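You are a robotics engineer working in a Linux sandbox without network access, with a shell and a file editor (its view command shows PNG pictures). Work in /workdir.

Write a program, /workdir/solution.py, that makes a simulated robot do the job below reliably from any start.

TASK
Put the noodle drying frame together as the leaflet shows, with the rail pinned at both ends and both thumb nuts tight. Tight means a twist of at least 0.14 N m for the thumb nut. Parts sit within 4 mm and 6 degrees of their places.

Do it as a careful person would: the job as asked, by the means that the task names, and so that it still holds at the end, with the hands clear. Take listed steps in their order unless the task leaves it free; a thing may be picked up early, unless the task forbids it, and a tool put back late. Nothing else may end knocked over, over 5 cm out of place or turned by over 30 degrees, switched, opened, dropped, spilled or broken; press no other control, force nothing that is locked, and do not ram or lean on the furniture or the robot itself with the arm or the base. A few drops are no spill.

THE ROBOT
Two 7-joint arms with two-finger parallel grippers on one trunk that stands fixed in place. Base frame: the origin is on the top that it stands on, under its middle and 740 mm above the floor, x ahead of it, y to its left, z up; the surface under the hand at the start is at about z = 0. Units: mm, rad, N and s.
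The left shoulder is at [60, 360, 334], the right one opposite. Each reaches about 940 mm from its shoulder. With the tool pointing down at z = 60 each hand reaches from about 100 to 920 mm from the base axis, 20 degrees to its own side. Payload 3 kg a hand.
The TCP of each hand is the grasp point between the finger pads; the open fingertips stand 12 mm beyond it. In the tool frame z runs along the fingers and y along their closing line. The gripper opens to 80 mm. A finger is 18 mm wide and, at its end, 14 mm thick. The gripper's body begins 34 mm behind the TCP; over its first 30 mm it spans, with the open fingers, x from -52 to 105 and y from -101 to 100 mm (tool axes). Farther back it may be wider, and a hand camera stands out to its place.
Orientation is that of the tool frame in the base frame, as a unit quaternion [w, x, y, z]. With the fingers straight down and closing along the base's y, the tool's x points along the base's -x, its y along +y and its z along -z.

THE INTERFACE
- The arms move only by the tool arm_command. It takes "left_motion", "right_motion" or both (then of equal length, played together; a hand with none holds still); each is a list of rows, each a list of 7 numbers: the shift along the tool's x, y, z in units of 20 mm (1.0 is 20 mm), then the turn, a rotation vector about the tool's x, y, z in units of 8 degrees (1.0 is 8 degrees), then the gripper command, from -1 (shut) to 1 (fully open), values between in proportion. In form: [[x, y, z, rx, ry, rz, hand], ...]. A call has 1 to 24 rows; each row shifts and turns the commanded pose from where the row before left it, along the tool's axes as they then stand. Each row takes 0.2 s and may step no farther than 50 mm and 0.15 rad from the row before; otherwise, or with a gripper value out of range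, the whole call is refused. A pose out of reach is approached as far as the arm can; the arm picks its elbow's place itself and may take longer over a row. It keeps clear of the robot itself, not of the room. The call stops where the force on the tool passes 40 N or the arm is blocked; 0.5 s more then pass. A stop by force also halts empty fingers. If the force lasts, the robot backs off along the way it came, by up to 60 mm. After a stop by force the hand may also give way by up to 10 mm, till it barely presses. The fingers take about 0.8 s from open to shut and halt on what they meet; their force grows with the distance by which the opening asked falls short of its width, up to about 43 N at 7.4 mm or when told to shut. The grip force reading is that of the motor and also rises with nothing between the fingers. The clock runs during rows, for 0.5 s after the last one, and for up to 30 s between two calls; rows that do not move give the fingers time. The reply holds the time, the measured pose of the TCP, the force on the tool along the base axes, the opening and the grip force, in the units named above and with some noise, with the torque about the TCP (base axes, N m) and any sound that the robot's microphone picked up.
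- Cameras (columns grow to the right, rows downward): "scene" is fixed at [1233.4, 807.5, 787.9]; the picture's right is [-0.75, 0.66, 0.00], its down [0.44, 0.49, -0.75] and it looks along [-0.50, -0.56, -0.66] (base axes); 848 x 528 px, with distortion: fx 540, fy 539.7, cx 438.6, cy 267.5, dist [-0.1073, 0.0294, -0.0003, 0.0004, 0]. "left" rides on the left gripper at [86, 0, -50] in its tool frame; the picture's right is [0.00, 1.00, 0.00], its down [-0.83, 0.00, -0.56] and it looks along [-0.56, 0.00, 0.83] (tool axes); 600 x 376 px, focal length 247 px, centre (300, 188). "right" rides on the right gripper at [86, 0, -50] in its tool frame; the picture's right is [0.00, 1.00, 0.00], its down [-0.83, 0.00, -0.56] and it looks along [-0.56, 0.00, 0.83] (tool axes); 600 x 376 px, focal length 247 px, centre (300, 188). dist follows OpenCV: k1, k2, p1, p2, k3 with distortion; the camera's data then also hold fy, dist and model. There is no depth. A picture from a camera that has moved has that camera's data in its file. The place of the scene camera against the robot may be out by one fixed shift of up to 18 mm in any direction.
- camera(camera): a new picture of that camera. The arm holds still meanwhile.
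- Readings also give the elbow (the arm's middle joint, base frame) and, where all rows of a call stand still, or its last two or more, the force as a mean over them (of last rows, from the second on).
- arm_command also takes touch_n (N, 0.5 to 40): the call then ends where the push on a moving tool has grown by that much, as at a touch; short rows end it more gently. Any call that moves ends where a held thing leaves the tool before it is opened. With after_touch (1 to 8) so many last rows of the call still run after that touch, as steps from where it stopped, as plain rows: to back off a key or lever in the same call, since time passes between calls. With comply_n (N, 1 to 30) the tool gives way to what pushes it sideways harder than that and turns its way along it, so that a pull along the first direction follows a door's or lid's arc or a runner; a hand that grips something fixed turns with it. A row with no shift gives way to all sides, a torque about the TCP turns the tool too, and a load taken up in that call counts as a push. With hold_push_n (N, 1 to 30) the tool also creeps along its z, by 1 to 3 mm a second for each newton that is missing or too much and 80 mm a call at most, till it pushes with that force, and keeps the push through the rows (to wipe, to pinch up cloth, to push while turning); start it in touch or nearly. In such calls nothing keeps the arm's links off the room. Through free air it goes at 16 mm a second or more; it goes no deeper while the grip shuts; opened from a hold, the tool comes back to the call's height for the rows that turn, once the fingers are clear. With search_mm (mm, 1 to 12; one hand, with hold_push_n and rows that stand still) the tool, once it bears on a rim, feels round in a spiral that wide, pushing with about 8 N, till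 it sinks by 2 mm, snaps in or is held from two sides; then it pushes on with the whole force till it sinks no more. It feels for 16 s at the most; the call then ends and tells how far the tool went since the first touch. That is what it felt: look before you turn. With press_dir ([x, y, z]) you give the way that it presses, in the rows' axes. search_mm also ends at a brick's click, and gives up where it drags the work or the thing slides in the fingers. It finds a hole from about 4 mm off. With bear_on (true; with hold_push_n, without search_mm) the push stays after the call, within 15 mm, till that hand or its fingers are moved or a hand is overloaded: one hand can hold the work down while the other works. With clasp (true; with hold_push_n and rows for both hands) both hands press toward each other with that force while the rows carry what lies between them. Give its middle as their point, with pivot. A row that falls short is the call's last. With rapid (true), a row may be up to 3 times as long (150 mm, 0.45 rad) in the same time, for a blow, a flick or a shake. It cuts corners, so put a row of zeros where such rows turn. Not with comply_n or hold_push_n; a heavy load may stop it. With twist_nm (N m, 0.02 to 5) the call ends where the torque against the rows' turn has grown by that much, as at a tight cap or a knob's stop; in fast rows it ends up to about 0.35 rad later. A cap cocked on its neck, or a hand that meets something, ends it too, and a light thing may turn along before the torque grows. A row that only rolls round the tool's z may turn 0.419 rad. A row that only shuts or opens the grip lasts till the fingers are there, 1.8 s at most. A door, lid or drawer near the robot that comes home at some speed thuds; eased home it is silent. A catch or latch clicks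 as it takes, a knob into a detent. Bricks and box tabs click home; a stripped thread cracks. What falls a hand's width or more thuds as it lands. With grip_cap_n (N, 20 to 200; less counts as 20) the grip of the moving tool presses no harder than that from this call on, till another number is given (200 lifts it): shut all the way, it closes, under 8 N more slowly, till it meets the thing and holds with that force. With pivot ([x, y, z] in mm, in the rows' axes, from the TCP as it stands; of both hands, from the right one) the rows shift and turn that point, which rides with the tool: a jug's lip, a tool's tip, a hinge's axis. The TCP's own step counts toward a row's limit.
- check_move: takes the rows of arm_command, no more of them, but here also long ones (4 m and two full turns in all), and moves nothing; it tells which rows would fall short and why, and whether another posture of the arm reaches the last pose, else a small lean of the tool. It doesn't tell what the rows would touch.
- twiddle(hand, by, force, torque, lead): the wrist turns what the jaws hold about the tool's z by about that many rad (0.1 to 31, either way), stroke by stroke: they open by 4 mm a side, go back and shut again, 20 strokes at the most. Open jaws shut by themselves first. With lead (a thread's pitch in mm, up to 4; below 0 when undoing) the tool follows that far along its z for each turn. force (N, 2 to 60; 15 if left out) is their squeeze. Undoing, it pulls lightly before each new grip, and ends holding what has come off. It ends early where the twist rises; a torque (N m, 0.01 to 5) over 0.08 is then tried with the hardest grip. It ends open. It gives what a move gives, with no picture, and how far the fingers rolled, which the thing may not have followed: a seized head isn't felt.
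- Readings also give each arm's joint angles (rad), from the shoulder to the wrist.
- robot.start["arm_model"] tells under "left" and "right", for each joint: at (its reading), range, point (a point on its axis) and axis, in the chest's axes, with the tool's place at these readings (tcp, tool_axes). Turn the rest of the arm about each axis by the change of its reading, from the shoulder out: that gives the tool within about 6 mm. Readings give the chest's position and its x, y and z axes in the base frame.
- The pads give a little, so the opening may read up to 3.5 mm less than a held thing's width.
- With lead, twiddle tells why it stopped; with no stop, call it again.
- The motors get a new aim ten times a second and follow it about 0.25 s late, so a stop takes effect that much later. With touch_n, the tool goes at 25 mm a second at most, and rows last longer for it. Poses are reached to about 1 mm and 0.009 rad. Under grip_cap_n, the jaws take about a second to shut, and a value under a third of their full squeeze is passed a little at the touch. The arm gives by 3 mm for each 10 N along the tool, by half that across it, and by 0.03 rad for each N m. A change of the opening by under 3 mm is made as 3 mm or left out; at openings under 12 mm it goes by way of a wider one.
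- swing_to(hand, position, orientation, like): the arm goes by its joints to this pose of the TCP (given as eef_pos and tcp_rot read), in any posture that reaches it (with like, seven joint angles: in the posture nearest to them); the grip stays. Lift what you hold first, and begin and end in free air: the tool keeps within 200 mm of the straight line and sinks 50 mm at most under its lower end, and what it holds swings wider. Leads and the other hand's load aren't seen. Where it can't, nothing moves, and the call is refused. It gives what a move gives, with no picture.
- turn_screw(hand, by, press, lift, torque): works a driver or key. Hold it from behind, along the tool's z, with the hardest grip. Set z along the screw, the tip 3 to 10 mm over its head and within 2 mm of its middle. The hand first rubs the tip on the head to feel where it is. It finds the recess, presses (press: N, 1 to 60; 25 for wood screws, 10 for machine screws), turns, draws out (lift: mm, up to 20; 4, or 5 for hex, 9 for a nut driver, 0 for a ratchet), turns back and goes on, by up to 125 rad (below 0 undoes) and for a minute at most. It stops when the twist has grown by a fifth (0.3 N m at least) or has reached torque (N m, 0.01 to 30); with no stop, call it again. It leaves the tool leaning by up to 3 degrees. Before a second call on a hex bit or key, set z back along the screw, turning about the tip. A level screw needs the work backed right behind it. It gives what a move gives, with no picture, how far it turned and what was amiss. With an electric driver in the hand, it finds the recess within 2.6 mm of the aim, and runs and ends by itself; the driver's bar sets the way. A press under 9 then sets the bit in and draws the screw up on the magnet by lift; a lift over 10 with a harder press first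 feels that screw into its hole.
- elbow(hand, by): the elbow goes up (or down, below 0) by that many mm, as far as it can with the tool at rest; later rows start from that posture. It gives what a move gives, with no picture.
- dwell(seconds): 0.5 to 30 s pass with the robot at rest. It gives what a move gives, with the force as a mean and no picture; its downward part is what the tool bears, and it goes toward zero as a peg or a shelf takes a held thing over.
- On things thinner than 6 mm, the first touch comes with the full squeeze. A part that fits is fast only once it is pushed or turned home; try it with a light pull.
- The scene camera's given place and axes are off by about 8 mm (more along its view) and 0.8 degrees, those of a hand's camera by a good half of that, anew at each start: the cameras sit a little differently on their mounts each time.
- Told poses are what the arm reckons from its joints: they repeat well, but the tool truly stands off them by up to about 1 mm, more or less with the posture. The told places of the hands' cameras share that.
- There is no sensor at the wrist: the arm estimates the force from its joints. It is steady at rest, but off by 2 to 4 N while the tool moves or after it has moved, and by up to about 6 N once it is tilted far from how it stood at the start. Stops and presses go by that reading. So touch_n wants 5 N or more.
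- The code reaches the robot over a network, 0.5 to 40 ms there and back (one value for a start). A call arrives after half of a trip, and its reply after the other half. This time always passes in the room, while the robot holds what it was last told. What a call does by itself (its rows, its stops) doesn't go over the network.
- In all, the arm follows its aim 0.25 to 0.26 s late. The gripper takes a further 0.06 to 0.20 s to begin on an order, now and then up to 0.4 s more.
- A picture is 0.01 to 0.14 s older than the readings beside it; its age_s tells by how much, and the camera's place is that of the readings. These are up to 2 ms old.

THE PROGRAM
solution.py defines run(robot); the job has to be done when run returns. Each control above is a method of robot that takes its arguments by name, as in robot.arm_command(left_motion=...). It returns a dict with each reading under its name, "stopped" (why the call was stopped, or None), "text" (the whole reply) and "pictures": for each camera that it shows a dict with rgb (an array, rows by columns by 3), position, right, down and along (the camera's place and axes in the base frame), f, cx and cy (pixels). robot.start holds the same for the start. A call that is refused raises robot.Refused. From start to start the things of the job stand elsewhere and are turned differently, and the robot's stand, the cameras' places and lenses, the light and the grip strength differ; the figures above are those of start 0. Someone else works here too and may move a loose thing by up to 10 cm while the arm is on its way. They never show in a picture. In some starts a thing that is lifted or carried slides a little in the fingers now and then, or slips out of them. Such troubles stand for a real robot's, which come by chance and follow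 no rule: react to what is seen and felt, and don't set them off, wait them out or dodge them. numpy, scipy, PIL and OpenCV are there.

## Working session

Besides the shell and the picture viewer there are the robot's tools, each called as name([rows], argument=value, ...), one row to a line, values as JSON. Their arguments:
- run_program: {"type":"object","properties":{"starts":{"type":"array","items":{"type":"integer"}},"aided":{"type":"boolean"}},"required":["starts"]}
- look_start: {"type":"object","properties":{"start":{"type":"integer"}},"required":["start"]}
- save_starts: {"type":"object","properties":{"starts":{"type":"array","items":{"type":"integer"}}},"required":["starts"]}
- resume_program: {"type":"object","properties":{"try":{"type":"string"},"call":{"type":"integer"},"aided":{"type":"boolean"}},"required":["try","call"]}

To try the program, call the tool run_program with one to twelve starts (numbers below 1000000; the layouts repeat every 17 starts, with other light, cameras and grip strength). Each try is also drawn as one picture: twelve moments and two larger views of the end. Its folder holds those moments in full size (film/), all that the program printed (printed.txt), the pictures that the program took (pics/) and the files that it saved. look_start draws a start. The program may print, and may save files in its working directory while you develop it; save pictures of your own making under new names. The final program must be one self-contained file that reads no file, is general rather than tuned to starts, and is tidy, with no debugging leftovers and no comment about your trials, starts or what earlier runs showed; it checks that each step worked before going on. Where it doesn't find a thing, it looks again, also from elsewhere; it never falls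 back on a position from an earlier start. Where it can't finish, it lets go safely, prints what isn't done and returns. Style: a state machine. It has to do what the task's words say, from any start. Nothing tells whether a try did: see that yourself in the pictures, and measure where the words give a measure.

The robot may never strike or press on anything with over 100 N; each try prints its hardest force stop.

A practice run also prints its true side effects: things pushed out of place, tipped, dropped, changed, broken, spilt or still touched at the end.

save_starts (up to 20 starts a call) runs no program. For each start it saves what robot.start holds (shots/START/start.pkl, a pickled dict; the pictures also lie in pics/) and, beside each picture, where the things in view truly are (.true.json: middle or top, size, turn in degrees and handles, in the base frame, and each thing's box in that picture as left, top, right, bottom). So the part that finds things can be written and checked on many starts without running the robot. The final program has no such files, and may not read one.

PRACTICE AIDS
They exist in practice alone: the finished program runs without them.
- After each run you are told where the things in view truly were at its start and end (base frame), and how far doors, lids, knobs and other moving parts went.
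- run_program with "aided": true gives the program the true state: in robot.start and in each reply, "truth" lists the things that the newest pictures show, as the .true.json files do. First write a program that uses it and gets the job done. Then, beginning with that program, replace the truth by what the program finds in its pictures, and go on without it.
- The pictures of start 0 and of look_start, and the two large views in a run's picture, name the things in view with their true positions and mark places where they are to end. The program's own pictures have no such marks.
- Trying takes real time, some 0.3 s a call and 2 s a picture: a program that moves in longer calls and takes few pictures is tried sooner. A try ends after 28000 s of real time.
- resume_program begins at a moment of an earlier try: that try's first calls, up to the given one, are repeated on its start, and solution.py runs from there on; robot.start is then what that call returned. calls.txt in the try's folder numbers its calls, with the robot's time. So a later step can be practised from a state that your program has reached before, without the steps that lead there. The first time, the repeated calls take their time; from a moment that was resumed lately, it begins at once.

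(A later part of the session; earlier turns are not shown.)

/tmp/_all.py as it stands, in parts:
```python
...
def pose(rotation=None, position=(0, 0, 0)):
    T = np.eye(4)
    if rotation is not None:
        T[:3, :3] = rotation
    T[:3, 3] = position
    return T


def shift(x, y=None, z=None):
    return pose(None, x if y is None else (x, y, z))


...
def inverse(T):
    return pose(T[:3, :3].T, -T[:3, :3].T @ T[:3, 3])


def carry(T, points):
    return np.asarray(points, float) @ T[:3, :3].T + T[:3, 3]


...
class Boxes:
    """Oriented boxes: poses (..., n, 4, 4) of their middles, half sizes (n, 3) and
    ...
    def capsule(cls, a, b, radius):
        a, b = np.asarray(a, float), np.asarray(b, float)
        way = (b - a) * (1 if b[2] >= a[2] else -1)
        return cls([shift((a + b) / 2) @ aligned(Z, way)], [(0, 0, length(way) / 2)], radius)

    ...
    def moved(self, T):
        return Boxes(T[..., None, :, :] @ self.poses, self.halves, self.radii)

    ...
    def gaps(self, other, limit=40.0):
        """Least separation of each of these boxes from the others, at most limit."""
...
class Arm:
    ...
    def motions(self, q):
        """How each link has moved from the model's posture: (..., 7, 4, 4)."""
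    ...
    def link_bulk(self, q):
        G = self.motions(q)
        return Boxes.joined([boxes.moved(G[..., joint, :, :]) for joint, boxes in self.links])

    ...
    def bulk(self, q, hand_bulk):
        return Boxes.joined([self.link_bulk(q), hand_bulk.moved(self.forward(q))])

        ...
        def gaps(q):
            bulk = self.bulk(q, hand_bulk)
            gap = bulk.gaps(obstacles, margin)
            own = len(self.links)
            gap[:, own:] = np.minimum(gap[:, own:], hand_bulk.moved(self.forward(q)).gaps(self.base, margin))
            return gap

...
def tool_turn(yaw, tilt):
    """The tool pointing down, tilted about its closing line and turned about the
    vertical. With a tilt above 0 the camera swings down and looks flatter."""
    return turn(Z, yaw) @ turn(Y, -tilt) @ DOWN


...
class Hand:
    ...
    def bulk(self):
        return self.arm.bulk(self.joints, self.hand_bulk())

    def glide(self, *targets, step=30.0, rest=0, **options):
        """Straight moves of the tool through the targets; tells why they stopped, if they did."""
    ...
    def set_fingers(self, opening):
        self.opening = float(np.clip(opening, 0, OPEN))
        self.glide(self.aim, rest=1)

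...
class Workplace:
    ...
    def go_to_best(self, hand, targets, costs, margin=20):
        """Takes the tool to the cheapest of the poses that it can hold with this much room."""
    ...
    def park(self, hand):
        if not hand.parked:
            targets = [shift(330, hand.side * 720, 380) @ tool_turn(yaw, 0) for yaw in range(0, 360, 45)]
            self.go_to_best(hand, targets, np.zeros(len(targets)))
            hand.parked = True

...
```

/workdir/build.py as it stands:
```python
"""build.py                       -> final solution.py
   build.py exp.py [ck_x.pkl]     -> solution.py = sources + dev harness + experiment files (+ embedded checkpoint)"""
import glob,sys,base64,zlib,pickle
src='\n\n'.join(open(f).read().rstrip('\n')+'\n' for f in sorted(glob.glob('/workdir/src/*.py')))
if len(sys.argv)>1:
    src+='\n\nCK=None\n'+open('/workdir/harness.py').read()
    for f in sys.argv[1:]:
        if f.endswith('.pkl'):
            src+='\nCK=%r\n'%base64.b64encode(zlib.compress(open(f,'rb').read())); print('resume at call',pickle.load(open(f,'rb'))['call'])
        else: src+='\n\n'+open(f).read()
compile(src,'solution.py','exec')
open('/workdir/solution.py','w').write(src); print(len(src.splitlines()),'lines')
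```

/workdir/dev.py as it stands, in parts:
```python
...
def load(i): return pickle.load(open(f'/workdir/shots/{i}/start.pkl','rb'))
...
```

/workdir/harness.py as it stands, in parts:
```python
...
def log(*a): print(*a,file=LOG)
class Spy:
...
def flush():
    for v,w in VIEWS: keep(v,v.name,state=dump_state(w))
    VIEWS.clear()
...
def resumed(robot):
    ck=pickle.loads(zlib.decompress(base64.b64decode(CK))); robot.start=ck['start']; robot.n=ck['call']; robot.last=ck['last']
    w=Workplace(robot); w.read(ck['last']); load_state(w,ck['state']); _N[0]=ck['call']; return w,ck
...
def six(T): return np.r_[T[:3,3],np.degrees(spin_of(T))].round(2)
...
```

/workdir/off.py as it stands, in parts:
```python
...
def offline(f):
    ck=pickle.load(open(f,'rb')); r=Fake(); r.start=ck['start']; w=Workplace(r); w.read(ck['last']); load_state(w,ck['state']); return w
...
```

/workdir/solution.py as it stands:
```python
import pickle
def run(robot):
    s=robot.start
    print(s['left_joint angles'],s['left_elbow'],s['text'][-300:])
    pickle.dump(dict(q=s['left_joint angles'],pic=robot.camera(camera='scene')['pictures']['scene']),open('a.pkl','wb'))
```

```bash
cd /workdir && cat src/g_cell.py src/h_picking.py
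```

```text
# ----------------------------------------------------------------------------
# The workplace: what stands where, looking at it and moving among it
# ----------------------------------------------------------------------------

KIT = {"block": 1, "upright": 2, "rail": 1, "arm": 2, "rod": 6, "pin": 2, "nut": 2}
REACH = ((150, 980), (-800, 900))    # the part of the table that is searched
TABLE = Boxes.spanning(((-900, 1600), both(1600), (-200, 0)))
BEHIND = Boxes.spanning(((-900, 120), both(190), (0, 1100)), ((-900, -60), both(1600), (0, 220)))


def slab(height):
    """Stands for all things on the table up to a height, till they are found."""
    return Boxes.spanning(((170, 1600), both(1600), (0, height)))


def slanted(azimuth, slant):
    """A direction that is slanted from straight down toward an azimuth."""
    return carry(tool_turn(azimuth, slant), Z)


class Workplace:
    def __init__(self, robot):
        self.robot = robot
        self.hands = {name: Hand(robot, name, self.read) for name in HANDS}
        self.scene_mount = Node(camera_pose(robot.start["pictures"]["scene"]))
        self.table_colours = {}
        self.parts, self.plank = [], None
        self.last_seen = None               # where a thing was that has gone missing
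        self.unseen = slab(270)
        self.bare_table = np.zeros(ground(REACH, 4).shape[:2], bool)

    def read(self, reply):
        for hand in self.hands.values():
            hand.read(reply)

    def other(self, hand):
        return next(h for h in self.hands.values() if h is not hand)

    def tools(self):
        return {name: Node(hand.pose) for name, hand in self.hands.items()}

    def loose(self, kind=None):
        return [p for p in self.parts if p.parent is None and p.kind in KIT and kind in (None, p.kind)]

    def missing(self, kind):
        return KIT[kind] - sum(p.kind == kind for p in self.parts)

    # -- moving about

    def obstacles(self, ignoring=()):
        """Everything that stands still: the table, the back of the robot and what is not held."""
        standing = [p for p in self.parts if p not in ignoring and not isinstance(p.parent, str)]
        return Boxes.joined([TABLE, BEHIND, self.unseen] + [p.shape.hull.moved(p.world()) for p in standing])

    def obstacles_for(self, hand):
        other = self.other(hand)
        return Boxes.joined([self.obstacles(), other.bulk().grown(8), other.arm.base])

    def travel(self, hand, joints, target):
        """Takes an arm through free air to a posture."""
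        hand.parked = False
        for _ in range(4):
            path = hand.arm.path(hand.joints, joints, hand.hand_bulk(), self.obstacles_for(hand))
            if path is None:
                break
            for waypoint in path[1:-1]:
                hand.swing(waypoint)
                if np.abs(hand.joints - waypoint).max() > 0.1:
                    break
            else:
                return hand.swing(joints, target)
        raise Trouble(f"no clear way for the {hand.name} arm")

    def go_to_best(self, hand, targets, costs, margin=20):
        """Takes the tool to the cheapest of the poses that it can hold with this much room."""
        targets, obstacles = np.array(targets), self.obstacles_for(hand)
        room = hand.hand_bulk().moved(targets).gaps(obstacles, margin + 15).min(1)
        costs = np.where(room >= margin, np.array(costs) + (margin + 15 - room) / 30, np.inf)
        order = [k for k in np.argsort(costs) if np.isfinite(costs[k])]
        for first in range(0, len(order), 48):
            batch = order[first:first + 48]
            strain, joints = hand.arm.postures(targets[batch, None], obstacles, hand.joints, 8)
            best = np.argmin(strain + costs[batch])
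            if np.isfinite(strain[best]):
                return self.travel(hand, joints[best, 0], targets[batch[best]])
        raise Trouble(f"no room for the {hand.name} hand")

    def park(self, hand):
        if not hand.parked:
            targets = [shift(330, hand.side * 720, 380) @ tool_turn(yaw, 0) for yaw in range(0, 360, 45)]
            self.go_to_best(hand, targets, np.zeros(len(targets)))
            hand.parked = True

    # -- looking

    def picture(self, camera):
        picture = self.robot.camera(camera=camera)["pictures"][camera]
        mount, bulk = self.scene_mount, []
        for name, hand in self.hands.items():
            if name == camera:
                hand.pose, mount = camera_pose(picture) @ inverse(hand.told_mount), hand.mount
            else:
                bulk += [hand.arm.link_bulk(hand.joints).grown(-6), hand.arm.palm.moved(hand.pose), hand.arm.base]
            bulk.append(fingers(hand.gap).grown(1.5).moved(hand.pose))
        view = View(picture, mount, self.tools(), Boxes.joined(bulk))
        colour = table_colour(view)
        if colour is not None:
            self.table_colours[camera] = colour
        view.table_colour = self.table_colours.get(camera, next(iter(self.table_colours.values()), np.zeros(3)))
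        return view

    def view_of(self, hand, point, directions, distance, cost=lambda tool: 0.0):
        """A picture of a point from a hand's camera, along one of the directions."""
        targets = [shift(point) @ aligned(-Z, direction) @ turn(Z, roll) @ DOWN @ shift(0, 0, -distance)
                   @ inverse(hand.mount.local) for direction in directions for roll in range(0, 360, 30)]
        self.go_to_best(hand, targets, [cost(tool) for tool in targets])
        return self.picture(hand.name)

    def view_from_above(self, hand, point, distance):
        directions = [-Z] + [slanted(azimuth, slant) for slant in (20, 40) for azimuth in range(0, 360, 45)]
        return self.view_of(hand, point, directions, distance,
                            lambda tool: angle_between((tool @ hand.mount.local)[:3, 2], -Z) / 10)

    def survey(self):
        """Looks the table over, corrects the cameras and finds the things."""
        for hand in self.hands.values():
            hand.glide(shift(0, 0, max(0, 380 - hand.pose[2, 3])) @ hand.pose, step=45)
        views = []
        for hand in self.hands.values():
            self.park(self.other(hand))
            views += [self.view_from_above(hand, (600, hand.side * y, 0), 430) for y in (170, 500)]
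        leaflet = Part("leaflet", leaflet_guess(views, ((100, 800), both(600))))
        planks = [p for view in views for p in find("plank", [view], [leaflet], REACH, leeway=ROUGH)]
        if not planks:
            raise Trouble("the plank is not in view")
        seen = max(planks, key=lambda p: p.score).local
        plank = Part("plank", shift(*seen[:2, 3], 0) @ turn(Z, heading(seen[:3, 0]) % 180))
        self.parts, self.unseen = [leaflet], slab(60)
        close = []
        for hand in reversed(self.hands.values()):
            self.park(self.other(hand))
            for _ in range(3):
                turns = [v.tools[hand.name].local for v in views + close if v.mount is hand.mount]
                close.append(self.view_of(hand, plank.local[:3, 3], [slanted(a, 28) for a in range(0, 360, 45)], 270,
                                          lambda tool: sum(max(0, 80 - apart(tool, t)[1]) for t in turns) / 15))
            if hand.side < 0:
                self.park(hand)
                views.append(self.picture("scene"))
        agreeing = calibrate(views + close, plank, [leaflet])
        if any(sum(v.mount is hand.mount for v in agreeing) < 2 for hand in self.hands.values()):
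            raise Trouble("the cameras do not agree about the plank")
        fit(views + close, [leaflet], {leaflet: FLAT}, [plank], (10, 6, 3, 1.5))
        self.parts, self.plank = [leaflet, plank], plank
        for kind in KIT:
            self.parts += find(kind, views, self.parts, REACH, KIT[kind], RESTS[kind][:2 if kind == "pin" else 1])
        things = self.parts[1:]
        fit(views + close, things, {**dict.fromkeys(things, FLAT), **camera_leeway(views + close)}, self.parts)
        for view in views:
            self.bare_table |= sample(colour_map(view, "table"), view.project(ground(REACH, 4))) > 0.5
        self.unseen = Boxes()

    def check_loose(self, views, near=None):
        """Follows up the loose things that the views show and forgets those that are gone."""
        gone = []
        for part in self.loose():
            if near is not None and length(part.local[:2, 3] - near[:2]) > 330:
                continue
            if colour_fit(views, part, self.parts)[1] > 0.45:
                before = part.local
                if merit(views, part, self.parts, (2, 2, 0.3, 0.1, 0.1, 1.5)) < 0.5:
                    gone.append(part)
                part.local = before
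        for part in gone:
            self.forget(part)
        return gone

    def forget(self, part):
        self.last_seen = part.world(self.tools())[:3, 3]
        self.parts.remove(part)

    def find_missing(self, views, region=REACH):
        for kind in KIT:
            if self.missing(kind):
                self.parts += find(kind, views, self.parts, region, self.missing(kind))
        return not any(self.missing(kind) for kind in KIT)

    def seek(self):
        """Looks for the missing things, from over where one was last seen and then from elsewhere."""
        x, y, _ = self.last_seen
        spots = [(x, y), (x - 130, y - 130), (x - 130, y + 130), (600, 170), (600, -170), (600, 500), (600, -500)]
        self.unseen = slab(60)
        for x, y in spots:
            hand = self.hands["left" if y > 0 else "right"]
            try:
                self.park(self.other(hand))
                views = [self.view_from_above(hand, (min(x, 800), y, 0), 350), self.picture("scene")]
            except Trouble:
                continue
            self.check_loose(views)
            if self.find_missing(views):
                break
        self.unseen, self.last_seen = Boxes(), None
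# ----------------------------------------------------------------------------
# Choosing a grip and picking a part up
# ----------------------------------------------------------------------------

def handling(**values):
    return SimpleNamespace(**values)


ANY_WAY_ROUND = [turn(Z, a) for a in range(0, 360, 15)]
END_FOR_END = [pose(), turn(Z, 180)]

def grips(stations, tilts):
    return [(station, tilt) for station in stations for tilt in tilts]


# centre and axis: where and along what the part is gripped; grips: how far from there, and
# with what tilt, the best first; reaching: more grips, good enough to move it nearer;
# bite: how far the fingertips reach below the centre; slack: opening over its width
HANDLING = {
    "upright": handling(centre=(0, 0, 55), axis=Z, bite=6, slack=(14, 8), symmetry=END_FOR_END,
                        grips=grips([0], (20, 15, 10, 0)), reaching=grips((0, 40), (0, -20, -40))),
    "rail": handling(centre=(0, 0, 0), axis=X, bite=8, slack=(14, 8),
                     symmetry=END_FOR_END + [turn(X, 180), turn(Y, 180)],
                     grips=grips([12 - RAIL_END], (25, 20, 15)), reaching=grips((0, 60), (0, -25))),
    "arm": handling(centre=(0, 0, 11), axis=Y, bite=8, slack=(14, 8), symmetry=END_FOR_END,
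                    grips=grips([0], (0, -12, 12, -24, 24)), reaching=grips((47, 77), (0, -25, -40))),
    "pin": handling(centre=(0, 0, 10), axis=Z, bite=6, slack=(14, 8), symmetry=ANY_WAY_ROUND,
                    grips=grips([8.5], (-60, -67)) + grips([-5], (20, 10)), reaching=grips([0], (0, -30, -45))),
    "nut": handling(centre=(0, 0, 8), axis=Z, bite=5.5, slack=(14, 8), symmetry=ANY_WAY_ROUND,
                    grips=[(0, 0)], reaching=grips([0], (-20, 20, -35, -45))),
    "rod": handling(centre=(0, 0, 0), axis=X, bite=5, slack=(12,), symmetry=END_FOR_END,
                    grips=grips((0, 30, 60), (0, -15, 15, -30)), reaching=grips([100], (0, -30))),
}
HOVER = 45.0
RETREAT = 40.0


def fingertip_depth(tilt):
    """How far the lowest corner of the fingers stands under the TCP."""
    return 12 * np.cos(np.radians(tilt)) + 9 * abs(np.sin(np.radians(tilt)))


def width_of(part, grip):
    """The part's width between the fingers of a tool whose pose is given in the part's axes."""
    if part.kind in ("pin", "nut", "rod"):
        return {"pin": 18.0, "nut": 24.8, "rod": 12.0}[part.kind]
    return float(np.ptp(carry(inverse(grip), corners(part.shape.hull).reshape(-1, 3))[:, 1]))


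def grip_groups(part, choices):
    """Groups of equivalent tool poses on a resting part, each with its cost."""
    h, T = HANDLING[part.kind], part.world()
    centre, axis = carry(T, h.centre), T[:3, :3] @ h.axis
    standing = abs(axis[2]) > 0.7
    yaws = [heading(T[:3, 0]) + np.arange(0, 360, 15)] if standing else [[heading(axis)], [heading(-axis)]]
    for (k, (station, tilt)), group in itertools.product(enumerate(choices), yaws):
        height = max(centre[2] - h.bite, 2.5) + fingertip_depth(tilt)
        yield 0.3 * k, [shift(*centre[:2], height) @ turn(Z, yaw) @ shift(station, 0, 0)
                        @ tool_turn(0, tilt) for yaw in group]


def best_route(hand, routes, opening, obstacles, near=None):
    """Of the routes of the tool, the one that the arm follows best: cost, index, first posture."""
    routes = np.array(routes)
    bulk = hand.arm.hand_bulk(opening).moved(routes)
    gaps = bulk.gaps(obstacles, 8)
    costs = np.where(gaps.min((1, 2)) > 0.8, (8 - gaps[..., :len(hand.arm.palm)].min((1, 2))) / 8, np.inf)
    usable = np.flatnonzero(np.isfinite(costs))
    if not len(usable):
        return np.inf, None, None
    strain, joints = hand.arm.postures(routes[usable], obstacles, near)
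    best = np.argmin(strain + costs[usable])
    return strain[best] + costs[usable[best]], usable[best], joints[best, 0]


def tool_routes(part, grip, paths):
    """The tool's routes that take a part so gripped along one of the paths, any way round."""
    routes = [[T @ S @ grip for T in path] for path in paths for S in HANDLING[part.kind].symmetry]
    return [route + [route[-1] @ shift(0, 0, -RETREAT)] for route in routes]


def pick_options(place, part, choices):
    """Yields the ways in which a hand can take a resting part."""
    obstacles = place.obstacles(ignoring=[part])
    own = part.shape.hull.moved(part.world())
    for hand, (cost, tools) in itertools.product(place.hands.values(), list(grip_groups(part, choices))):
        width = width_of(part, inverse(part.world()) @ tools[0])
        if hand.arm.palm.moved(tools[0]).gaps(own).min() < 0.5:
            continue
        routes = [[shift(0, 0, rise) @ tool for rise in (HOVER + 10, 25, 12, 0)] for tool in tools]
        for k, slack in enumerate(HANDLING[part.kind].slack):
            strain, best, joints = best_route(hand, routes, width + slack, obstacles, hand.joints)
            if np.isfinite(strain):
                yield SimpleNamespace(cost=cost + strain + k, hand=hand, part=part, width=width, opening=width + slack,
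                                      grip=inverse(part.world()) @ tools[best], joints=joints, rest=None)
                break


def plan_pick(place, part, paths, reaching=False):
    """The best way to take a part from which the hand can go on along one of the paths."""
    h, best = HANDLING[part.kind], None
    obstacles = place.obstacles(ignoring=[part])
    for option in sorted(pick_options(place, part, h.grips + h.reaching * reaching), key=lambda o: o.cost):
        if best is None or option.cost < best.cost:
            option.cost += best_route(option.hand, tool_routes(part, option.grip, paths), option.width + 5, obstacles)[0]
            if np.isfinite(option.cost) and (best is None or option.cost < best.cost):
                best = option
    return best


IN_HAND = (0.5, 0.3, 0.5, 0.25, 0.3, 0.25)      # leeway of a held part, in the tool's axes
SLID = (3, 0.4, 3, 0.4, 4, 0.4)                 # the same once it has slid


def between_pads(part, local):
    """A held part's pose once the pads have squared and centred it."""
    h = HANDLING[part.kind]
    if part.kind in ("pin", "nut", "rod"):
        axis = local[:3, :3] @ h.axis
        square = aligned(axis, axis * (1, 0, 1))
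    else:
        across = local[:3, np.abs(local[1, :3]).argmax()]
        square = aligned(across, Y * np.sign(across[1]))
    local = square @ local
    return shift(0, -carry(local, h.centre)[1], 0) @ local


def pick_up(place, plan):
    """Takes a part as planned, after a close look at it, and lifts it."""
    hand, part = plan.hand, plan.part
    place.park(place.other(hand))
    hand.set_fingers(OPEN)
    place.travel(hand, plan.joints, shift(0, 0, HOVER + 10) @ part.world() @ plan.grip)
    views = [place.picture(hand.name), place.picture("scene")]
    search(views[:1], part, place.parts, (4, 4, 0, 0, 0, 0))
    fit(views[:1], [part], {part: (3, 3, 0.7, 0.1, 0.1, 2)}, place.parts)
    if place.check_loose(views, part.local[:3, 3]):
        raise Trouble("something has been moved")
    tool = part.world() @ plan.grip
    hand.opening = plan.opening
    hand.glide(shift(0, 0, HOVER) @ tool, rest=3)
    if hand.glide(shift(0, 0, 18) @ tool, tool, step=9, rest=1):
        raise Trouble(f"the hand met something over the {part.kind}")
    hand.set_fingers(0)
    if abs(hand.gap - plan.width + 1.5) > 3.5:
        hand.set_fingers(plan.opening)
        hand.glide(shift(0, 0, HOVER) @ hand.aim)
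        raise Trouble(f"the fingers missed the {part.kind}")
    part.attach(hand.name, between_pads(part, inverse(hand.pose) @ part.local))
    hand.load, hand.held_width = part, hand.gap
    hand.glide(shift(0, 0, 10) @ hand.aim, shift(0, 0, HOVER + 10) @ hand.aim, step=15)


def check_grip(place, hand, views):
    """Finds how the held part sits in the fingers, also where it has slid."""
    part = hand.load
    first = fit(views, [part], {part: IN_HAND}, place.parts)
    if first.share[part] < 0.85:
        slid = Part(part.kind, part.anchor, hand.name)
        others = [p for p in place.parts if p is not part]
        search(views, slid, others, (14, 0, 14, 0, 20, 0))
        if fit(views, [slid], {slid: SLID}, others).amount[slid] > 1.15 * first.amount[part] + 2:
            print('SLID',six(part.local),six(slid.local),file=LOG)
            part.attach(hand.name, slid.local)


def let_go(hand, slack):
    """Opens the fingers a little and draws the hand back."""
    part, hand.load = hand.load, None
    hand.set_fingers(max(hand.gap, width_of(part, inverse(part.local))) + slack)
    hand.glide(hand.aim @ shift(0, 0, -15), hand.aim @ shift(0, 0, -RETREAT), step=12)


def bring(place, hand, paths):
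    """Carries the held part to the start of the best path; tells which one that is and
    relabels the part so that it follows the path as it stands."""
    part = hand.load
    symmetry = HANDLING[part.kind].symmetry
    routes = tool_routes(part, inverse(part.local), paths)
    cost, best, joints = best_route(hand, routes, hand.gap + 5, place.obstacles_for(hand), hand.joints)
    if not np.isfinite(cost):
        raise Trouble(f"the {part.kind} cannot be brought to its place as it is held")
    part.attach(hand.name, part.local @ inverse(symmetry[best % len(symmetry)]))
    place.travel(hand, joints, routes[best][0])
    return best // len(symmetry)


def set_down_path(rest):
    return [shift(0, 0, rise) @ rest for rise in (HOVER, 20, 0)]


def spare_rests(place, part):
    """Poses in which a part would rest on bare table with room round it, the handiest first."""
    rest = RESTS[part.kind][1 if part.kind == "rod" else 0]
    inner = cv2.erode(cv2.dilate(place.bare_table.astype(np.uint8), np.ones((11, 11))), np.ones((35, 35)))
    spots = ground(REACH, 4)[::9, ::9][inner[::9, ::9] > 0]
    yaws = (0,) if part.kind in ("pin", "nut") else range(0, 360 if part.kind == "upright" else 180, 45)
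    rests = np.array([shift(spot) @ turn(Z, yaw) @ rest for spot in spots for yaw in yaws])
    others = Boxes.joined([p.shape.hull.moved(p.world()) for p in place.parts if p is not part and p.parent not in HANDS])
    room = part.shape.hull.moved(rests).gaps(others, 110).min(1)
    on_table = [sample(inner, (carry(T, corners(part.shape.hull).reshape(-1, 3))[:, :2] - np.array(REACH)[:, 0]) / 4).all()
                for T in rests]
    costs = np.abs(rests[:, 0, 3] - 620) + np.abs(rests[:, 1, 3]) / 2 - 2.5 * room
    return [rests[k] for k in np.argsort(costs) if room[k] > 35 and on_table[k]]


def plan_relay(place, part, paths):
    """A way to move a part to a spot from which it can be taken along one of the paths."""
    h, others, tried = HANDLING[part.kind], [p for p in place.parts if p is not part], []
    if not any(pick_options(place, part, h.grips + h.reaching)):
        return None
    for rest in spare_rests(place, part):
        if len(tried) > 24:
            break
        if any(apart(rest, T)[0] < 70 and apart(rest, T)[1] < 20 for T in tried):
            continue
        tried.append(rest)
        there = Part(part.kind, rest)
        place.parts, before = others + [there], place.parts
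        onward = plan_pick(place, there, paths)
        place.parts = before
        if onward:
            plan = plan_pick(place, part, [set_down_path(rest)], reaching=True)
            if plan:
                plan.rest = rest
                return plan
    return None


def set_down(place, hand, rests):
    """Puts the held part down on the table in one of the poses."""
    part = hand.load
    rest = rests[bring(place, hand, [set_down_path(T) for T in rests])]
    check_grip(place, hand, [place.picture(hand.name)])
    tool = rest @ inverse(part.local)
    hand.glide(shift(0, 0, 8) @ tool, step=12)
    hand.glide(shift(0, 0, -1) @ tool, step=3, touch_n=6, rest=1)
    let_go(hand, 12)
    part.attach(None, rest)
```

```bash
cd /workdir && cat src/i_joining.py src/j_job.py; cat lg.sh sv.py off.py
```

```text
# ----------------------------------------------------------------------------
# Putting parts into the frame
# ----------------------------------------------------------------------------

# Leeway of the plank on the table and of each part in its place
PLAY = {
    "plank": (1.5, 1.5, 0.7, 0.05, 0.05, 0.4),
    "upright": (0.4, 0.4, 0.4, 1, 1, 1),
    "rail": (1.5, 0.8, 0.5, 1, 0.3, 0.3),
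    "pin": (0.5, 0.5, 0.5, 1, 1, 0.1),
    "arm": (0.4, 0.4, 0.4, 1, 1, 1.2),
    "nut": (0.3, 0.3, 1, 0.5, 0.5, 0.1),
    "rod": (2, 1.5, 1, 0.1, 0.4, 0.5),
}

# depth: how far the part goes in; hover: where it is brought first; peek: how far it is
# held aside there to show its place; corner: the corner that goes in first, leaning by
# lean degrees, dip deep and aside by lead, before it is slid home and set straight
ENTRIES = {
    "upright": handling(depth=TENON, hover=TENON + 16, peek=5, corner=(8, 15, -TENON), lean=8, dip=2.2, lead=-1.3),
    "arm": handling(depth=20, hover=50, peek=45, corner=(8.5, 10.5, 0), lean=11, dip=1.8, lead=1.3),
    "pin": handling(depth=SHANK, hover=SHANK + 12, peek=20, corner=None),
    "nut": handling(depth=0, hover=14, peek=0, corner=None),
    "rod": handling(depth=10, hover=34, peek=0, corner=None),
}
NUDGES = ((0, 0), (0, 0), (0, -1), (0, 1), (1, 0), (-1, 0))     # aims of one try after another
RAIL_SHORT = 22.0        # how far short of its place the rail's first stroke ends


class Slot:
    """A place in the frame: on which other place's part it sits, and where."""

    def __init__(self, kind, host, offset):
        self.kind, self.host, self.offset, self.part = kind, host, offset, None

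    def seat(self):
        return self.host.part.world() @ self.offset

    def fill(self, part, offset=pose()):
        self.part = part
        part.attach(self.host.part, self.offset @ offset)


def frame_slots(plank):
    """The places in the leaflet's order."""
    base = SimpleNamespace(part=plank)
    uprights = [Slot("upright", base, shift(side * POST_X, 0, PLANK_TOP)) for side in both(1)]
    rail = Slot("rail", base, shift(0, 0, PLANK_TOP + WINDOW))
    height = PLANK_TOP + SHOULDER + NOTCH_FLOOR + ROD_RADIUS
    return (uprights + [rail] + [Slot("pin", rail, shift(side * PIN_X, 0, 10)) for side in both(1)]
            + [Slot("arm", host, shift(0, 0, SHOULDER)) for host in uprights]
            + [Slot("nut", host, shift(0, 0, SHOULDER + ARM_TOP)) for host in uprights]
            + [Slot("rod", base, shift(0, y, height)) for y in NOTCHES])


def levelled(T):
    return shift(*T[:2, 3], 0) @ turn(Z, heading(T[:3, 0]))


def measure_frame(place, views, hand=None, wider=None):
    """Fits the frame as far as it is built, and what the hand holds, to the views."""
    plank = place.plank
    built = [p for p in place.parts if isinstance(p.parent, Part)]
    for part in built:
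        if part.kind in ("rail", "rod"):
            part.anchor = part.anchor @ shift((inverse(part.anchor) @ part.local)[0, 3], 0, 0)
    free = {**{p: PLAY[p.kind] for p in [plank] + built}, **(wider or {})}
    if hand and hand.load:
        free[hand.load] = IN_HAND
    parts = list(free)
    free.update({v.tools[v.mount.parent]: (1, 1, 1, 0.15, 0.15, 0.15) for v in views
                 if v.mount.parent and not (hand and v.mount is hand.mount)})
    plank.local = levelled(plank.local)
    before = {node: node.local for node in free}
    result = fit(views, parts, free, place.parts)
    if result.share[plank] < 0.85:
        fitted = {node: node.local for node in free}
        for node in free:
            node.local = before[node]
        search(views, plank, place.parts, (24, 24, 0, 0, 0, 6))
        second = fit(views, parts, free, place.parts)
        if sum(second.amount.values()) > 1.1 * sum(result.amount.values()):
            print('FRAME MOVED',six(before[plank]),six(plank.local),file=LOG)
            return second
        for node in free:
            node.local = fitted[node]
    return result


def entry_paths(kind):
    """The ways in, as poses of the part relative to its seat: from where it is looked
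    at, over the rim, and on till it sits."""
    e, paths = ENTRIES[kind], []
    for sx, sy in itertools.product(both(1), both(1)) if e.corner else ((1, 1), (-1, 1)):
        start = [shift(-sx * e.peek, 0, e.hover), shift(0, 0, e.hover)]
        if not e.corner:
            paths.append(start + [shift(0, 0, e.depth + 3), shift(0, 0, e.depth - 5), pose()])
            continue

        def leaning(share, aside, height):
            lean = pose(spin(np.radians(e.lean * share) * np.array([-sy, sx, 0])))
            return shift(sx * aside, sy * aside, e.depth + height) @ about(np.multiply(e.corner, (sx, sy, 1)), lean)

        home = -np.sign(e.lead)
        paths.append(start + [leaning(1, e.lead, 4), leaning(1, e.lead, -e.dip), leaning(1, home * 1.3, -e.dip),
                              leaning(0.5, home * 1.3, -e.dip - 1), leaning(0, home * 1.2, -e.dip - 3),
                              leaning(0, home, -e.dip - 7), shift(sx * home * 0.7, sy * home * 0.7, 0)])
    return paths


def paths_to(slot):
    if slot.kind == "rail":
        stroke = np.linspace(-RAIL_END - POST_X - 45, -RAIL_SHORT, 8)
        return [[slot.seat() @ S @ shift(x, 0, 0) for x in stroke] for S in END_FOR_END]
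    return [[slot.seat() @ T for T in path] for path in entry_paths(slot.kind)]


def lower_into(place, hand, slot):
    """Brings the held part to its slot and sets it in from above."""
    part, entry = hand.load, ENTRIES[slot.kind]
    path = entry_paths(slot.kind)[bring(place, hand, paths_to(slot))]

    def tools(poses):
        return [slot.seat() @ T @ inverse(part.local) for T in poses]

    def height():
        return (inverse(slot.seat()) @ hand.pose @ part.local)[2, 3]

    for attempt in range(4):
        views = [place.picture(hand.name)]
        check_grip(place, hand, views)
        r=measure_frame(place, views, hand)
        print('  aim',{p.kind:round(float(s),2) for p,s in r.share.items()},'inhand',six(part.local),'seat',six(slot.seat()),'host',six(slot.host.part.local),file=LOG)
        hand.glide(*tools(path[1:3]), step=10, rest=1)
        force = hand.force
        stopped = hand.glide(*tools(path[3:-1]), step=1.6, touch_n=16)
        print('entered',slot.kind,stopped,(inverse(slot.seat()) @ hand.pose @ part.local)[:3,3].round(1),hand.force-force,file=LOG)
        if not stopped and height() < path[-2][2, 3] + 1.5:
            hand.glide(shift(0, 0, -0.8) @ tools(path[-1:])[0], step=4, touch_n=10)
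            print('home',(inverse(slot.seat()) @ hand.pose @ part.local)[:3,3].round(1),hand.force-force,file=LOG)
            if height() < 2.5:
                return
        hand.glide(shift(0, 0, entry.hover - height()) @ hand.aim, *tools(path[:1]), step=8)
    raise Trouble(f"the {slot.kind} does not go in")


def seat(place, hand, slot):
    """Lets go of a part that is in its slot and checks that it sits there."""
    part = hand.load
    let_go(hand, 5 if slot.kind == "rod" else 10)
    slot.fill(part)
    hand.set_fingers(OPEN)
    views = [place.picture(hand.name), place.picture("scene")]
    result = measure_frame(place, views, hand, {part: np.add(PLAY[part.kind], (0, 0, 2, 0, 0, 0))})
    print('seated',part.kind,six(inverse(slot.offset)@part.local),{p.kind:round(s,2) for p,s in result.share.items()},six(place.plank.local),file=LOG)


def thread_rail(place, hand, slot):
    """Slides the held rail through both windows while the other hand watches from the far end."""
    part, watcher = hand.load, place.other(hand)
    way = END_FOR_END[bring(place, hand, paths_to(slot))]
    line = slot.seat() @ way
    place.unseen = part.shape.hull.moved(line)
    place.view_of(watcher, line[:3, 3], [slanted(heading(-line[:3, 0]) + aside, slant)
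                                         for aside in (-55, -35, 35, 55) for slant in (75, 60)], 300)
    place.unseen = Boxes()

    def look():
        views = [place.picture(camera) for camera in (hand.name, watcher.name, "scene")]
        check_grip(place, hand, views)
        r=measure_frame(place, views, hand)
        print('  look',{p.kind:round(float(s),2) for p,s in r.share.items()},'rail',six(inverse(slot.seat()@way)@hand.pose@part.local@shift(RAIL_END,0,0)),'inhand',six(part.local),'plank',six(place.plank.local),file=LOG)
        return carry(inverse(slot.seat() @ way) @ hand.pose @ part.local, RAIL_END * X)

    def move_tip(*tip):
        return hand.glide(slot.seat() @ way @ shift(np.array(tip) - RAIL_END * X) @ inverse(part.local), step=8, rest=1)

    def slides_to(*tip):
        """Moves the tip on; tells whether the frame stayed where it was."""
        before = place.plank.local
        stopped = move_tip(*tip)
        look()
        return not stopped and length((place.plank.local - before)[:2, 3]) < 2.5

    def passes(face):
        for aside in NUDGES:
            aim = np.array(aside) * 1.5
            for _ in range(3):
                slides_to(face - 20, *aim)
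                move_tip(face - 6, *aim)
                if length(look()[1:] - aim) < 1.1:
                    break
            if slides_to(face + 11, *aim):
                return True
        return False

    look()
    if not (passes(-POST_X - 8) and all(slides_to(x, 0, 0) or slides_to(x + 5, 0, 0) for x in (-70, -20, 35))
            and passes(POST_X - 8)):
        move_tip(-POST_X - 45, 0, 0)
        raise Trouble("the rail does not go through the windows")
    move_tip(RAIL_END - RAIL_SHORT, 0, 0)
    grip = shift(-RAIL_END - 5, 0, inverse(part.local)[2, 3]) @ pose(inverse(part.local)[:3, :3])
    let_go(hand, 14)
    slot.fill(part, way @ shift(-RAIL_SHORT, 0, 0))
    for _ in range(5):
        views = [place.picture(camera) for camera in (hand.name, watcher.name, "scene")]
        search(views, part, place.parts, (6, 0, 0, 0, 0, 0))
        r=measure_frame(place, views, hand)
        short = -(inverse(slot.offset @ way) @ part.local)[0, 3]
        print('  centre',short,{p.kind:round(float(s),2) for p,s in r.share.items()},six(part.local),[six(p.local) for p in place.parts if p.kind=='upright'],truths(place.robot,'frame'),file=LOG)
        if abs(short - 1) < 1.2:
            return
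        tool = slot.seat() @ way @ shift(-short, 0, 0) @ grip
        hand.glide(tool @ shift(0, 0, -RETREAT), tool, step=9, rest=1)
        hand.set_fingers(0)
        hand.glide(shift((short - 1) * line[:3, 0]) @ tool, step=4, rest=1)
        hand.set_fingers(34)
        hand.glide(hand.aim @ shift(0, 0, -RETREAT), step=12)
        part.local = part.local @ shift(short - 1, 0, 0)
    raise Trouble("the rail does not stay in the middle")
# ----------------------------------------------------------------------------
# The job as a state machine: each state does one step and returns the next state
# ----------------------------------------------------------------------------

class Job:
    PATIENCE = 6        # troubles in a row after which the job is given up

    def __init__(self, robot):
        self.place = Workplace(robot)
        self.slots, self.slot, self.plan = [], None, None
        self.troubles = 0

    def run(self, state):
        while state:
            try:
                print('STATE',state.__name__,file=LOG)
                state = state()
            except Trouble as trouble:
                print(f"Trouble: {trouble}.")
                print('TROUBLE',trouble,file=LOG)
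                self.troubles += 1
                state = self.recover if self.troubles <= self.PATIENCE else None

    def survey(self):
        self.place.survey()
        self.slots = frame_slots(self.place.plank)
        return self.choose

    def choose(self):
        place, empty = self.place, [slot for slot in self.slots if not slot.part]
        if not empty:
            return None
        if place.last_seen is not None:
            place.seek()
        self.slot = empty[0]
        paths, parts = paths_to(self.slot), place.loose(self.slot.kind)
        plans = [plan for part in parts if (plan := plan_pick(place, part, paths))]
        plans = plans or [plan for part in parts if (plan := plan_relay(place, part, paths))]
        if not plans:
            raise Trouble(f"no {self.slot.kind} can be taken to its place")
        self.plan = min(plans, key=lambda plan: plan.cost)
        print('PLAN',self.slot.kind,self.plan.hand.name,round(self.plan.cost,2),self.plan.part.local[:3,3],six(self.plan.grip),self.plan.rest is not None and self.plan.rest[:3,3],'cpu',round(_time.process_time(),1),file=LOG)
        return self.pick

    def pick(self):
        pick_up(self.place, self.plan)
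        return self.join if self.plan.rest is None else self.relay

    def relay(self):
        set_down(self.place, self.plan.hand, [self.plan.rest])
        return self.choose

    def join(self):
        place, hand = self.place, self.plan.hand
        check_grip(place, hand, [place.picture(hand.name)])
        if self.slot.kind == "rail":
            thread_rail(place, hand, self.slot)
        else:
            lower_into(place, hand, self.slot)
            seat(place, hand, self.slot)
        self.troubles = 0
        return self.choose

    def recover(self):
        return self.choose


def run(robot):
    job = Job(robot)
    job.run(job.survey)
#!/bin/bash
# lg.sh [run-substring] [tail n] [width]
d=$(ls -d /workdir/runs/*${1#-}* | tail -1); echo $d
grep -v -e " camera " $d/log.txt | sed -E 's/(left|right) joints allow a turn[^]]*\]( \| )?//' | sed -E "s,np.float64,,g; s, +, ,g; s,\[ ,[,g" | grep -v '^ *$' | cut -c1-${3:-230} | tail -${2:-40}
"""sv.py run cols width names... : overlay of the saved state on saved views (name! = no overlay)"""
from dev import *
d=sorted(glob.glob('/workdir/runs/*'+sys.argv[1]+'*'))[-1] if sys.argv[1]!='-' else sorted(glob.glob('/workdir/runs/*'))[-1]
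ims=[]
for n in sys.argv[4:]:
    crop=None
    if ':' in n: n,c=n.split(':'); crop=[int(x) for x in c.split(',')]
    f=glob.glob(f'{d}/v{int(n.rstrip("!")):03d}?.pkl')[0]; v,P=withstate(f)
    im=draw(v,[] if n.endswith('!') else [p for p in P if p.kind!='leaflet'],4 if crop else 2,crop); im=fitin(im,int(sys.argv[3])); cv2.putText(im,v.name,(3,14),0,.5,(255,255,0),1); ims.append(im)
save(ims,cols=int(sys.argv[2])); print('ok',d)
from dev import *
import time
_cwd=os.getcwd(); os.chdir('/tmp'); CK=None; exec(open('/workdir/harness.py').read()); os.chdir(_cwd); LOG=sys.stdout
class Fake: pass
def offline(f):
    ck=pickle.load(open(f,'rb')); r=Fake(); r.start=ck['start']; w=Workplace(r); w.read(ck['last']); load_state(w,ck['state']); return w
def why(hand,route,opening,obst):
    route=np.array(route); g=hand.arm.hand_bulk(opening).moved(route).gaps(obst,8)
    c,q=hand.arm.postures(route[None],obst,None,30); c2,q2=hand.arm.postures(route[None],Boxes(),None,30)
    return 'gaps',g.min(1).round(1),'box',g.argmin(1),'cost',c.round(2),'free',c2.round(2)
```

```bash
cd /workdir && ls runs | tail -5; grep -n -B6 -A6 "leant" runs/017*/log.txt | cut -c1-260 | head -60; python3 - <<'E'
import json
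for t in json.load(open('/workdir/shots/2/pics/000_scene.true.json')) if False else []: print(t)
import glob
f=glob.glob('/workdir/shots/2/**/*scene*.true.json',recursive=True); print(f)
d=json.load(open(f[0]))
for t in (d if isinstance(d,list) else d.get('things',d)):
    print(t)
E
```

```text
013_start2
014_start2
015_start2
016_start2
017_start2
['/workdir/shots/2/pics/000_scene.true.json']
{'name': 'frame plank', 'centre': [645.0, 156.0, 14.0], 'size': [300.0, 120.0, 28.0], 'yaw': 82.0, 'tilt': 0, 'foot_top_z': [0.0, 28.0], 'box': [394, 205, 556, 332]}
{'name': 'frame upright', 'centre': [691.0, 377.0, 8.0], 'size': [16.0, 46.0, 232.0], 'yaw': 0.0, 'tilt': 90, 'foot_top_z': [0.0, 16.0], 'box': [514, 298, 598, 392]}
{'name': 'notched arm', 'centre': [739.0, 521.0, 11.0], 'size': [28.0, 216.0, 22.0], 'yaw': -87.0, 'tilt': 0, 'foot_top_z': [0.0, 22.0], 'box': [587, 349, 660, 466]}
{'name': 'locking pin', 'centre': [817.0, 202.0, 26.0], 'size': [18.0, 18.0, 48.0], 'yaw': 90.0, 'tilt': 0, 'foot_top_z': [2.0, 50.0], 'box': [429, 319, 440, 333]}
{'name': 'frame upright', 'centre': [690.0, 448.0, 8.0], 'size': [16.0, 46.0, 232.0], 'yaw': 3.0, 'tilt': 90, 'foot_top_z': [0.0, 16.0], 'box': [556, 314, 633, 417]}
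{'name': 'notched arm', 'centre': [617.0, 631.0, 11.0], 'size': [28.0, 216.0, 22.0], 'yaw': 87.0, 'tilt': 0, 'foot_top_z': [0.0, 22.0], 'box': [682, 335, 755, 441]}
{'name': 'locking pin', 'centre': [850.0, 311.0, 24.0], 'size': [18.0, 18.0, 48.0], 'yaw': 171.0, 'tilt': 0, 'foot_top_z': [0.0, 48.0], 'box': [471, 368, 482, 389]}
{'name': 'frame rail', 'centre': [762.0, 149.0, 10.0], 'size': [304.0, 20.0, 20.0], 'yaw': 87.0, 'tilt': 0, 'foot_top_z': [0.0, 20.0], 'box': [365, 256, 502, 353]}
{'name': 'drying rod', 'centre': [691.0, -308.0, 16.0], 'size': [300.0, 12.0, 12.0], 'yaw': 175.0, 'tilt': 11, 'foot_top_z': [9.0, 23.0], 'box': [225, 146, 338, 217]}
{'name': 'drying rod', 'centre': [694.0, -268.0, 16.0], 'size': [300.0, 12.0, 12.0], 'yaw': 175.0, 'tilt': 11, 'foot_top_z': [9.0, 23.0], 'box': [235, 153, 349, 226]}
{'name': 'drying rod', 'centre': [699.0, -224.0, 16.0], 'size': [300.0, 12.0, 12.0], 'yaw': 175.0, 'tilt': 11, 'foot_top_z': [9.0, 23.0], 'box': [248, 161, 363, 236]}
{'name': 'drying rod', 'centre': [703.0, -183.0, 16.0], 'size': [300.0, 12.0, 12.0], 'yaw': 175.0, 'tilt': 11, 'foot_top_z': [9.0, 23.0], 'box': [260, 169, 375, 246]}
{'name': 'drying rod', 'centre': [707.0, -141.0, 16.0], 'size': [300.0, 12.0, 12.0], 'yaw': 175.0, 'tilt': 11, 'foot_top_z': [9.0, 23.0], 'box': [272, 177, 389, 257]}
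{'name': 'drying rod', 'centre': [711.0, -99.0, 16.0], 'size': [300.0, 12.0, 12.0], 'yaw': 175.0, 'tilt': 11, 'foot_top_z': [9.0, 23.0], 'box': [286, 186, 403, 268]}
{'name': 'thumb nut', 'centre': [747.0, -43.0, 8.0], 'size': [25.0, 25.0, 16.0], 'yaw': -110.0, 'tilt': 0, 'foot_top_z': [0.0, 16.0], 'box': [349, 243, 363, 256]}
{'name': 'thumb nut', 'centre': [833.0, 67.0, 8.0], 'size': [25.0, 25.0, 16.0], 'yaw': -143.0, 'tilt': 0, 'foot_top_z': [0.0, 16.0], 'box': [361, 297, 376, 312]}grep: runs/017*/log.txt: No such file or directory
```

```bash
cd /workdir && ls runs/017_start2 runs/016_start2 | head -60 | tr '\n' ' '; grep -l leant runs/*/log.txt;  grep -n -B8 -A8 "leant" runs/016*/log.txt | cut -c1-260 | head -70
```

```text
runs/016_start2: calls.txt ck_04.pkl film film.png log.txt pics printed.txt solution.py v160l.pkl v161s.pkl v162l.pkl v163l.pkl v164l.pkl v165s.pkl v166l.pkl v167s.pkl v168l.pkl v169l.pkl v170s.pkl  runs/017_start2: a.pkl calls.txt film film.png pics printed.txt solution.py runs/016_start2/log.txt
75-     left joints allow a turn about the tool's z of: [5.411, -0.873]
76-STATE relay
77-#196 t=232.8 swing l [472.6, -39.3, 359.6] F[0.2, 0.4, -0.9] gap 16.8 {'dq': 0.047} 
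78-#197 t=235.6 swing l [473.1, -39.6, 90.8] F[1.1, -0.1, -1.2] gap 16.8 {'dq': 0.019} 
79-#198 camera left
80-   = v168l
81-SLID [   0.95    0.18   18.39  -99.44 -129.48   17.64] [  -0.44    0.17   17.47  -96.15 -125.22   22.46]
82-#199 t=237.0 arm_c l [472.2, -36.7, 66.7] F[0.6, -0.2, 0.6] gap 16.8 {'rows': 4} stopped in row 4 (left hand): the arm was blocked; the commanded pose is now the measured one
83:     left joints allow a turn about the tool's z of: [3.84, -3.665] | the left forearm leant on something, up to 11 N | stops so far: 1 | stopped in row 4 (left hand): the arm was blocked; the commanded pose is now the measured one
84-#200 t=239.3 arm_c l [472.6, -36.5, 44.9] F[-0.5, 0.1, 3.5] gap 16.8 {'touch_n': 6, 'rows': 9} 
85:     left joints allow a turn about the tool's z of: [4.014, -3.84] | the left forearm leant on something, up to 12 N | stops so far: 1
86-#201 t=240.7 arm_c l [472.2, -36.4, 43.8] F[-0.2, 0.2, 0.7] gap 29.8 {'rows': 2} 
87:     left joints allow a turn about the tool's z of: [4.014, -3.84] | the left forearm leant on something, up to 5 N | stops so far: 1
88-#202 t=242.2 arm_c l [467.9, -19.4, 79.8] F[-0.2, -0.4, -1.0] gap 29.8 {'rows': 5} 
89-     left joints allow a turn about the tool's z of: [3.84, -3.84] | stops so far: 1
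90-STATE choose
91-PLAN pin left 0.44 [474. -44.  29.] [  -2.2    -8.21   17.79 -104.27  -80.01  -60.2 ] False cpu 10.5
92-STATE pick
93-#203 t=244.8 arm_c l [467.6, -19.5, 80.7] F[0.3, -0.4, -0.7] gap 79.6 {'rows': 2} 
94-     left joints allow a turn about the tool's z of: [3.84, -3.84] | stops so far: 1
95-#204 t=247.0 swing l [475.0, -54.7, 101.8] F[0.3, -0.6, -2.4] gap 79.6 {'dq': 0.003} 
```

```bash
cd /workdir && cat > /tmp/x.py <<'E'
def run(robot):
    robot=Spy(robot); w,ck=resumed(robot)
    L=w.parts[0]; T=L.local; log('leaflet',six(T))
    hand=w.hands['left']; w.park(w.hands['right']); hand.set_fingers(0)
    for x,y in ((-15,0),(-60,0),(-110,0),(-60,170),(-60,-170),(-60,235)):
        try:
            tools=[T@shift(x,y,330)@tool_turn(180,t) for t in (30,)]+[T@shift(x,y,330)@tool_turn(0,t) for t in (-30,)]
            w.go_to_best(hand,tools,[0,0],margin=5)
            start=hand.aim
            s=hand.glide(shift(0,0,-300)@start,step=13,touch_n=6)
            g=hand.bulk().gaps(L.shape.solid.moved(T),200)
            print(x,y,s and s[:30],'tcp',carry(inverse(T),hand.pose[:3,3]).round(1),'gap',g.min().round(1),g.argmin(),hand.force)
            hand.glide(start)
        except Trouble as e: print(x,y,e)
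    flush()
E
python3 build.py /tmp/x.py runs/008_start2/ck_survey.pkl
```

```text
resume at call 27
2052 lines
```

resume_program(try="008_start2", call=27, aided=true)

```text
start 2: the program ran to its end; ended at 131 s after 21 calls; force stops 0; side effects: none; picture: runs/018_start2/film.png
truly, at the start (base frame, mm): frame plank middle [645.0, 156.0, 14.0], turned 82.0 degrees; frame upright middle [691.0, 377.0, 8.0], turned 0.0 degrees; notched arm middle [739.0, 521.0, 11.0], turned -87.0 degrees; locking pin middle [817.0, 202.0, 26.0], turned 90.0 degrees; frame upright middle [690.0, 448.0, 8.0], turned 3.0 degrees; notched arm middle [617.0, 631.0, 11.0], turned 87.0 degrees; locking pin middle [850.0, 311.0, 24.0], turned 171.0 degrees; frame rail middle [762.0, 149.0, 10.0], turned 87.0 degrees; drying rod middle [691.0, -308.0, 16.0], turned 175.0 degrees; drying rod middle [694.0, -268.0, 16.0], turned 175.0 degrees; drying rod middle [699.0, -224.0, 16.0], turned 175.0 degrees; drying rod middle [703.0, -183.0, 16.0], turned 175.0 degrees; drying rod middle [707.0, -141.0, 16.0], turned 175.0 degrees; drying rod middle [711.0, -99.0, 16.0], turned 175.0 degrees; thumb nut middle [747.0, -43.0, 8.0], turned -110.0 degrees; thumb nut middle [833.0, 67.0, 8.0], turned -143.0 degrees
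truly, at the end (base frame, mm): frame plank middle [645.0, 156.0, 14.0], turned 82.0 degrees; frame upright middle [691.0, 377.0, 8.0], turned 0.0 degrees; notched arm middle [739.0, 521.0, 11.0], turned -87.0 degrees; locking pin middle [817.0, 202.0, 26.0], turned 90.0 degrees; frame upright middle [690.0, 448.0, 8.0], turned 3.0 degrees; notched arm middle [617.0, 631.0, 11.0], turned 87.0 degrees; locking pin middle [850.0, 311.0, 24.0], turned 171.0 degrees; frame rail middle [762.0, 149.0, 10.0], turned 87.0 degrees; drying rod middle [691.0, -308.0, 16.0], turned 175.0 degrees; drying rod middle [694.0, -268.0, 16.0], turned 175.0 degrees; drying rod middle [699.0, -224.0, 16.0], turned 175.0 degrees; drying rod middle [703.0, -183.0, 16.0], turned 175.0 degrees; drying rod middle [707.0, -141.0, 16.0], turned 175.0 degrees; drying rod middle [711.0, -99.0, 16.0], turned 175.0 degrees; thumb nut middle [747.0, -43.0, 8.0], turned -110.0 degrees; thumb nut middle [833.0, 67.0, 8.0], turned -143.0 degrees
-15 0 stopped in row 22 (left hand): tcp [-16.1  -1.3  63. ] gap 3.6 16 [ 0.1 -1.6  0.3]
-60 0 stopped in row 17 (left hand): tcp [-60.2  -1.9 137.8] gap 1.9 19 [-0.5  0.   0.2]
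-110 0 stopped in row 10 (left hand): tcp [-110.2   -1.   224.7] gap 2.8 16 [ 1.8 -0.1  0.3]
-60 170 stopped in row 17 (left hand): tcp [-61.  168.6 133.8] gap -0.8 16 [ 0.7 -0.4 -0.7]
-60 -170 stopped in row 17 (left hand): tcp [ -60.2 -171.5  137.5] gap 2.2 19 [ 1.8 -0.7  1.3]
-60 235 stopped in row 24 (left hand): tcp [-61.5 232.5  40.3] gap -13.9 10 [ 0.2  0.7 -0.2]
```

```bash
cd /workdir && cat > /tmp/t.py <<'E'
from off import *
w=offline('runs/016_start2/ck_04.pkl'); a=w.hands['left'].arm; L=w.parts[0]
q=np.array([0.112,0.7,0.456,2.255,-0.817,-0.101,-0.065])
print(a.forward(q)[:3,3], six(L.local))
shoulder, _, upper, elbow, wrist, _, flange = a.points
forward=-a.axes[4]*np.sign(a.axes[4]@(elbow-wrist))
G=a.motions(q)
sheet=L.shape.solid.moved(L.local)
print(a.link_bulk(q).gaps(sheet,200).round(0))
for d0,d1 in ((290,200),(200,150),(150,100),(100,50),(50,0)):
    c=Boxes.capsule(wrist-d0*forward,wrist-d1*forward,0).moved(G[4]); print(d0,d1,c.gaps(sheet,200), carry(inverse(L.local),c.poses[0,:3,3]))
for k,p in enumerate(a.link_bulk(q).poses): print(k,carry(inverse(L.local),p[:3,3]))
E
cp /tmp/t.py t_.py; python3 t_.py; grep -n "near" runs/016*/log.txt | head
```

```text
[470.61 -37.64  44.82] [455.25 181.4    3.58   0.29  -0.33 -16.06]
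[187. 183. 183. 138.  87. 115.  85.  14.  19.  80.]
290 200 [147.33] [-59.71  18.75 413.95]
200 150 [126.] [-47.41  -3.71 348.8 ]
150 100 [110.34] [-38.64 -19.75 302.26]
100 50 [94.67] [-29.86 -35.79 255.72]
50 0 [79.01] [-21.08 -51.84 209.19]
0 [-355.37   76.85  418.33]
1 [-219.52  102.43  508.11]
2 [-163.98   73.03  524.92]
3 [-119.85   31.96  496.89]
4 [-55.56  21.54 413.77]
5 [ 10.52  19.98 314.01]
6 [ 45.84   2.07 224.8 ]
7 [ 14.39 -38.9  184.6 ]
8 [  4.67 -89.93 210.43]
9 [  25.11 -118.41  238.49]
```

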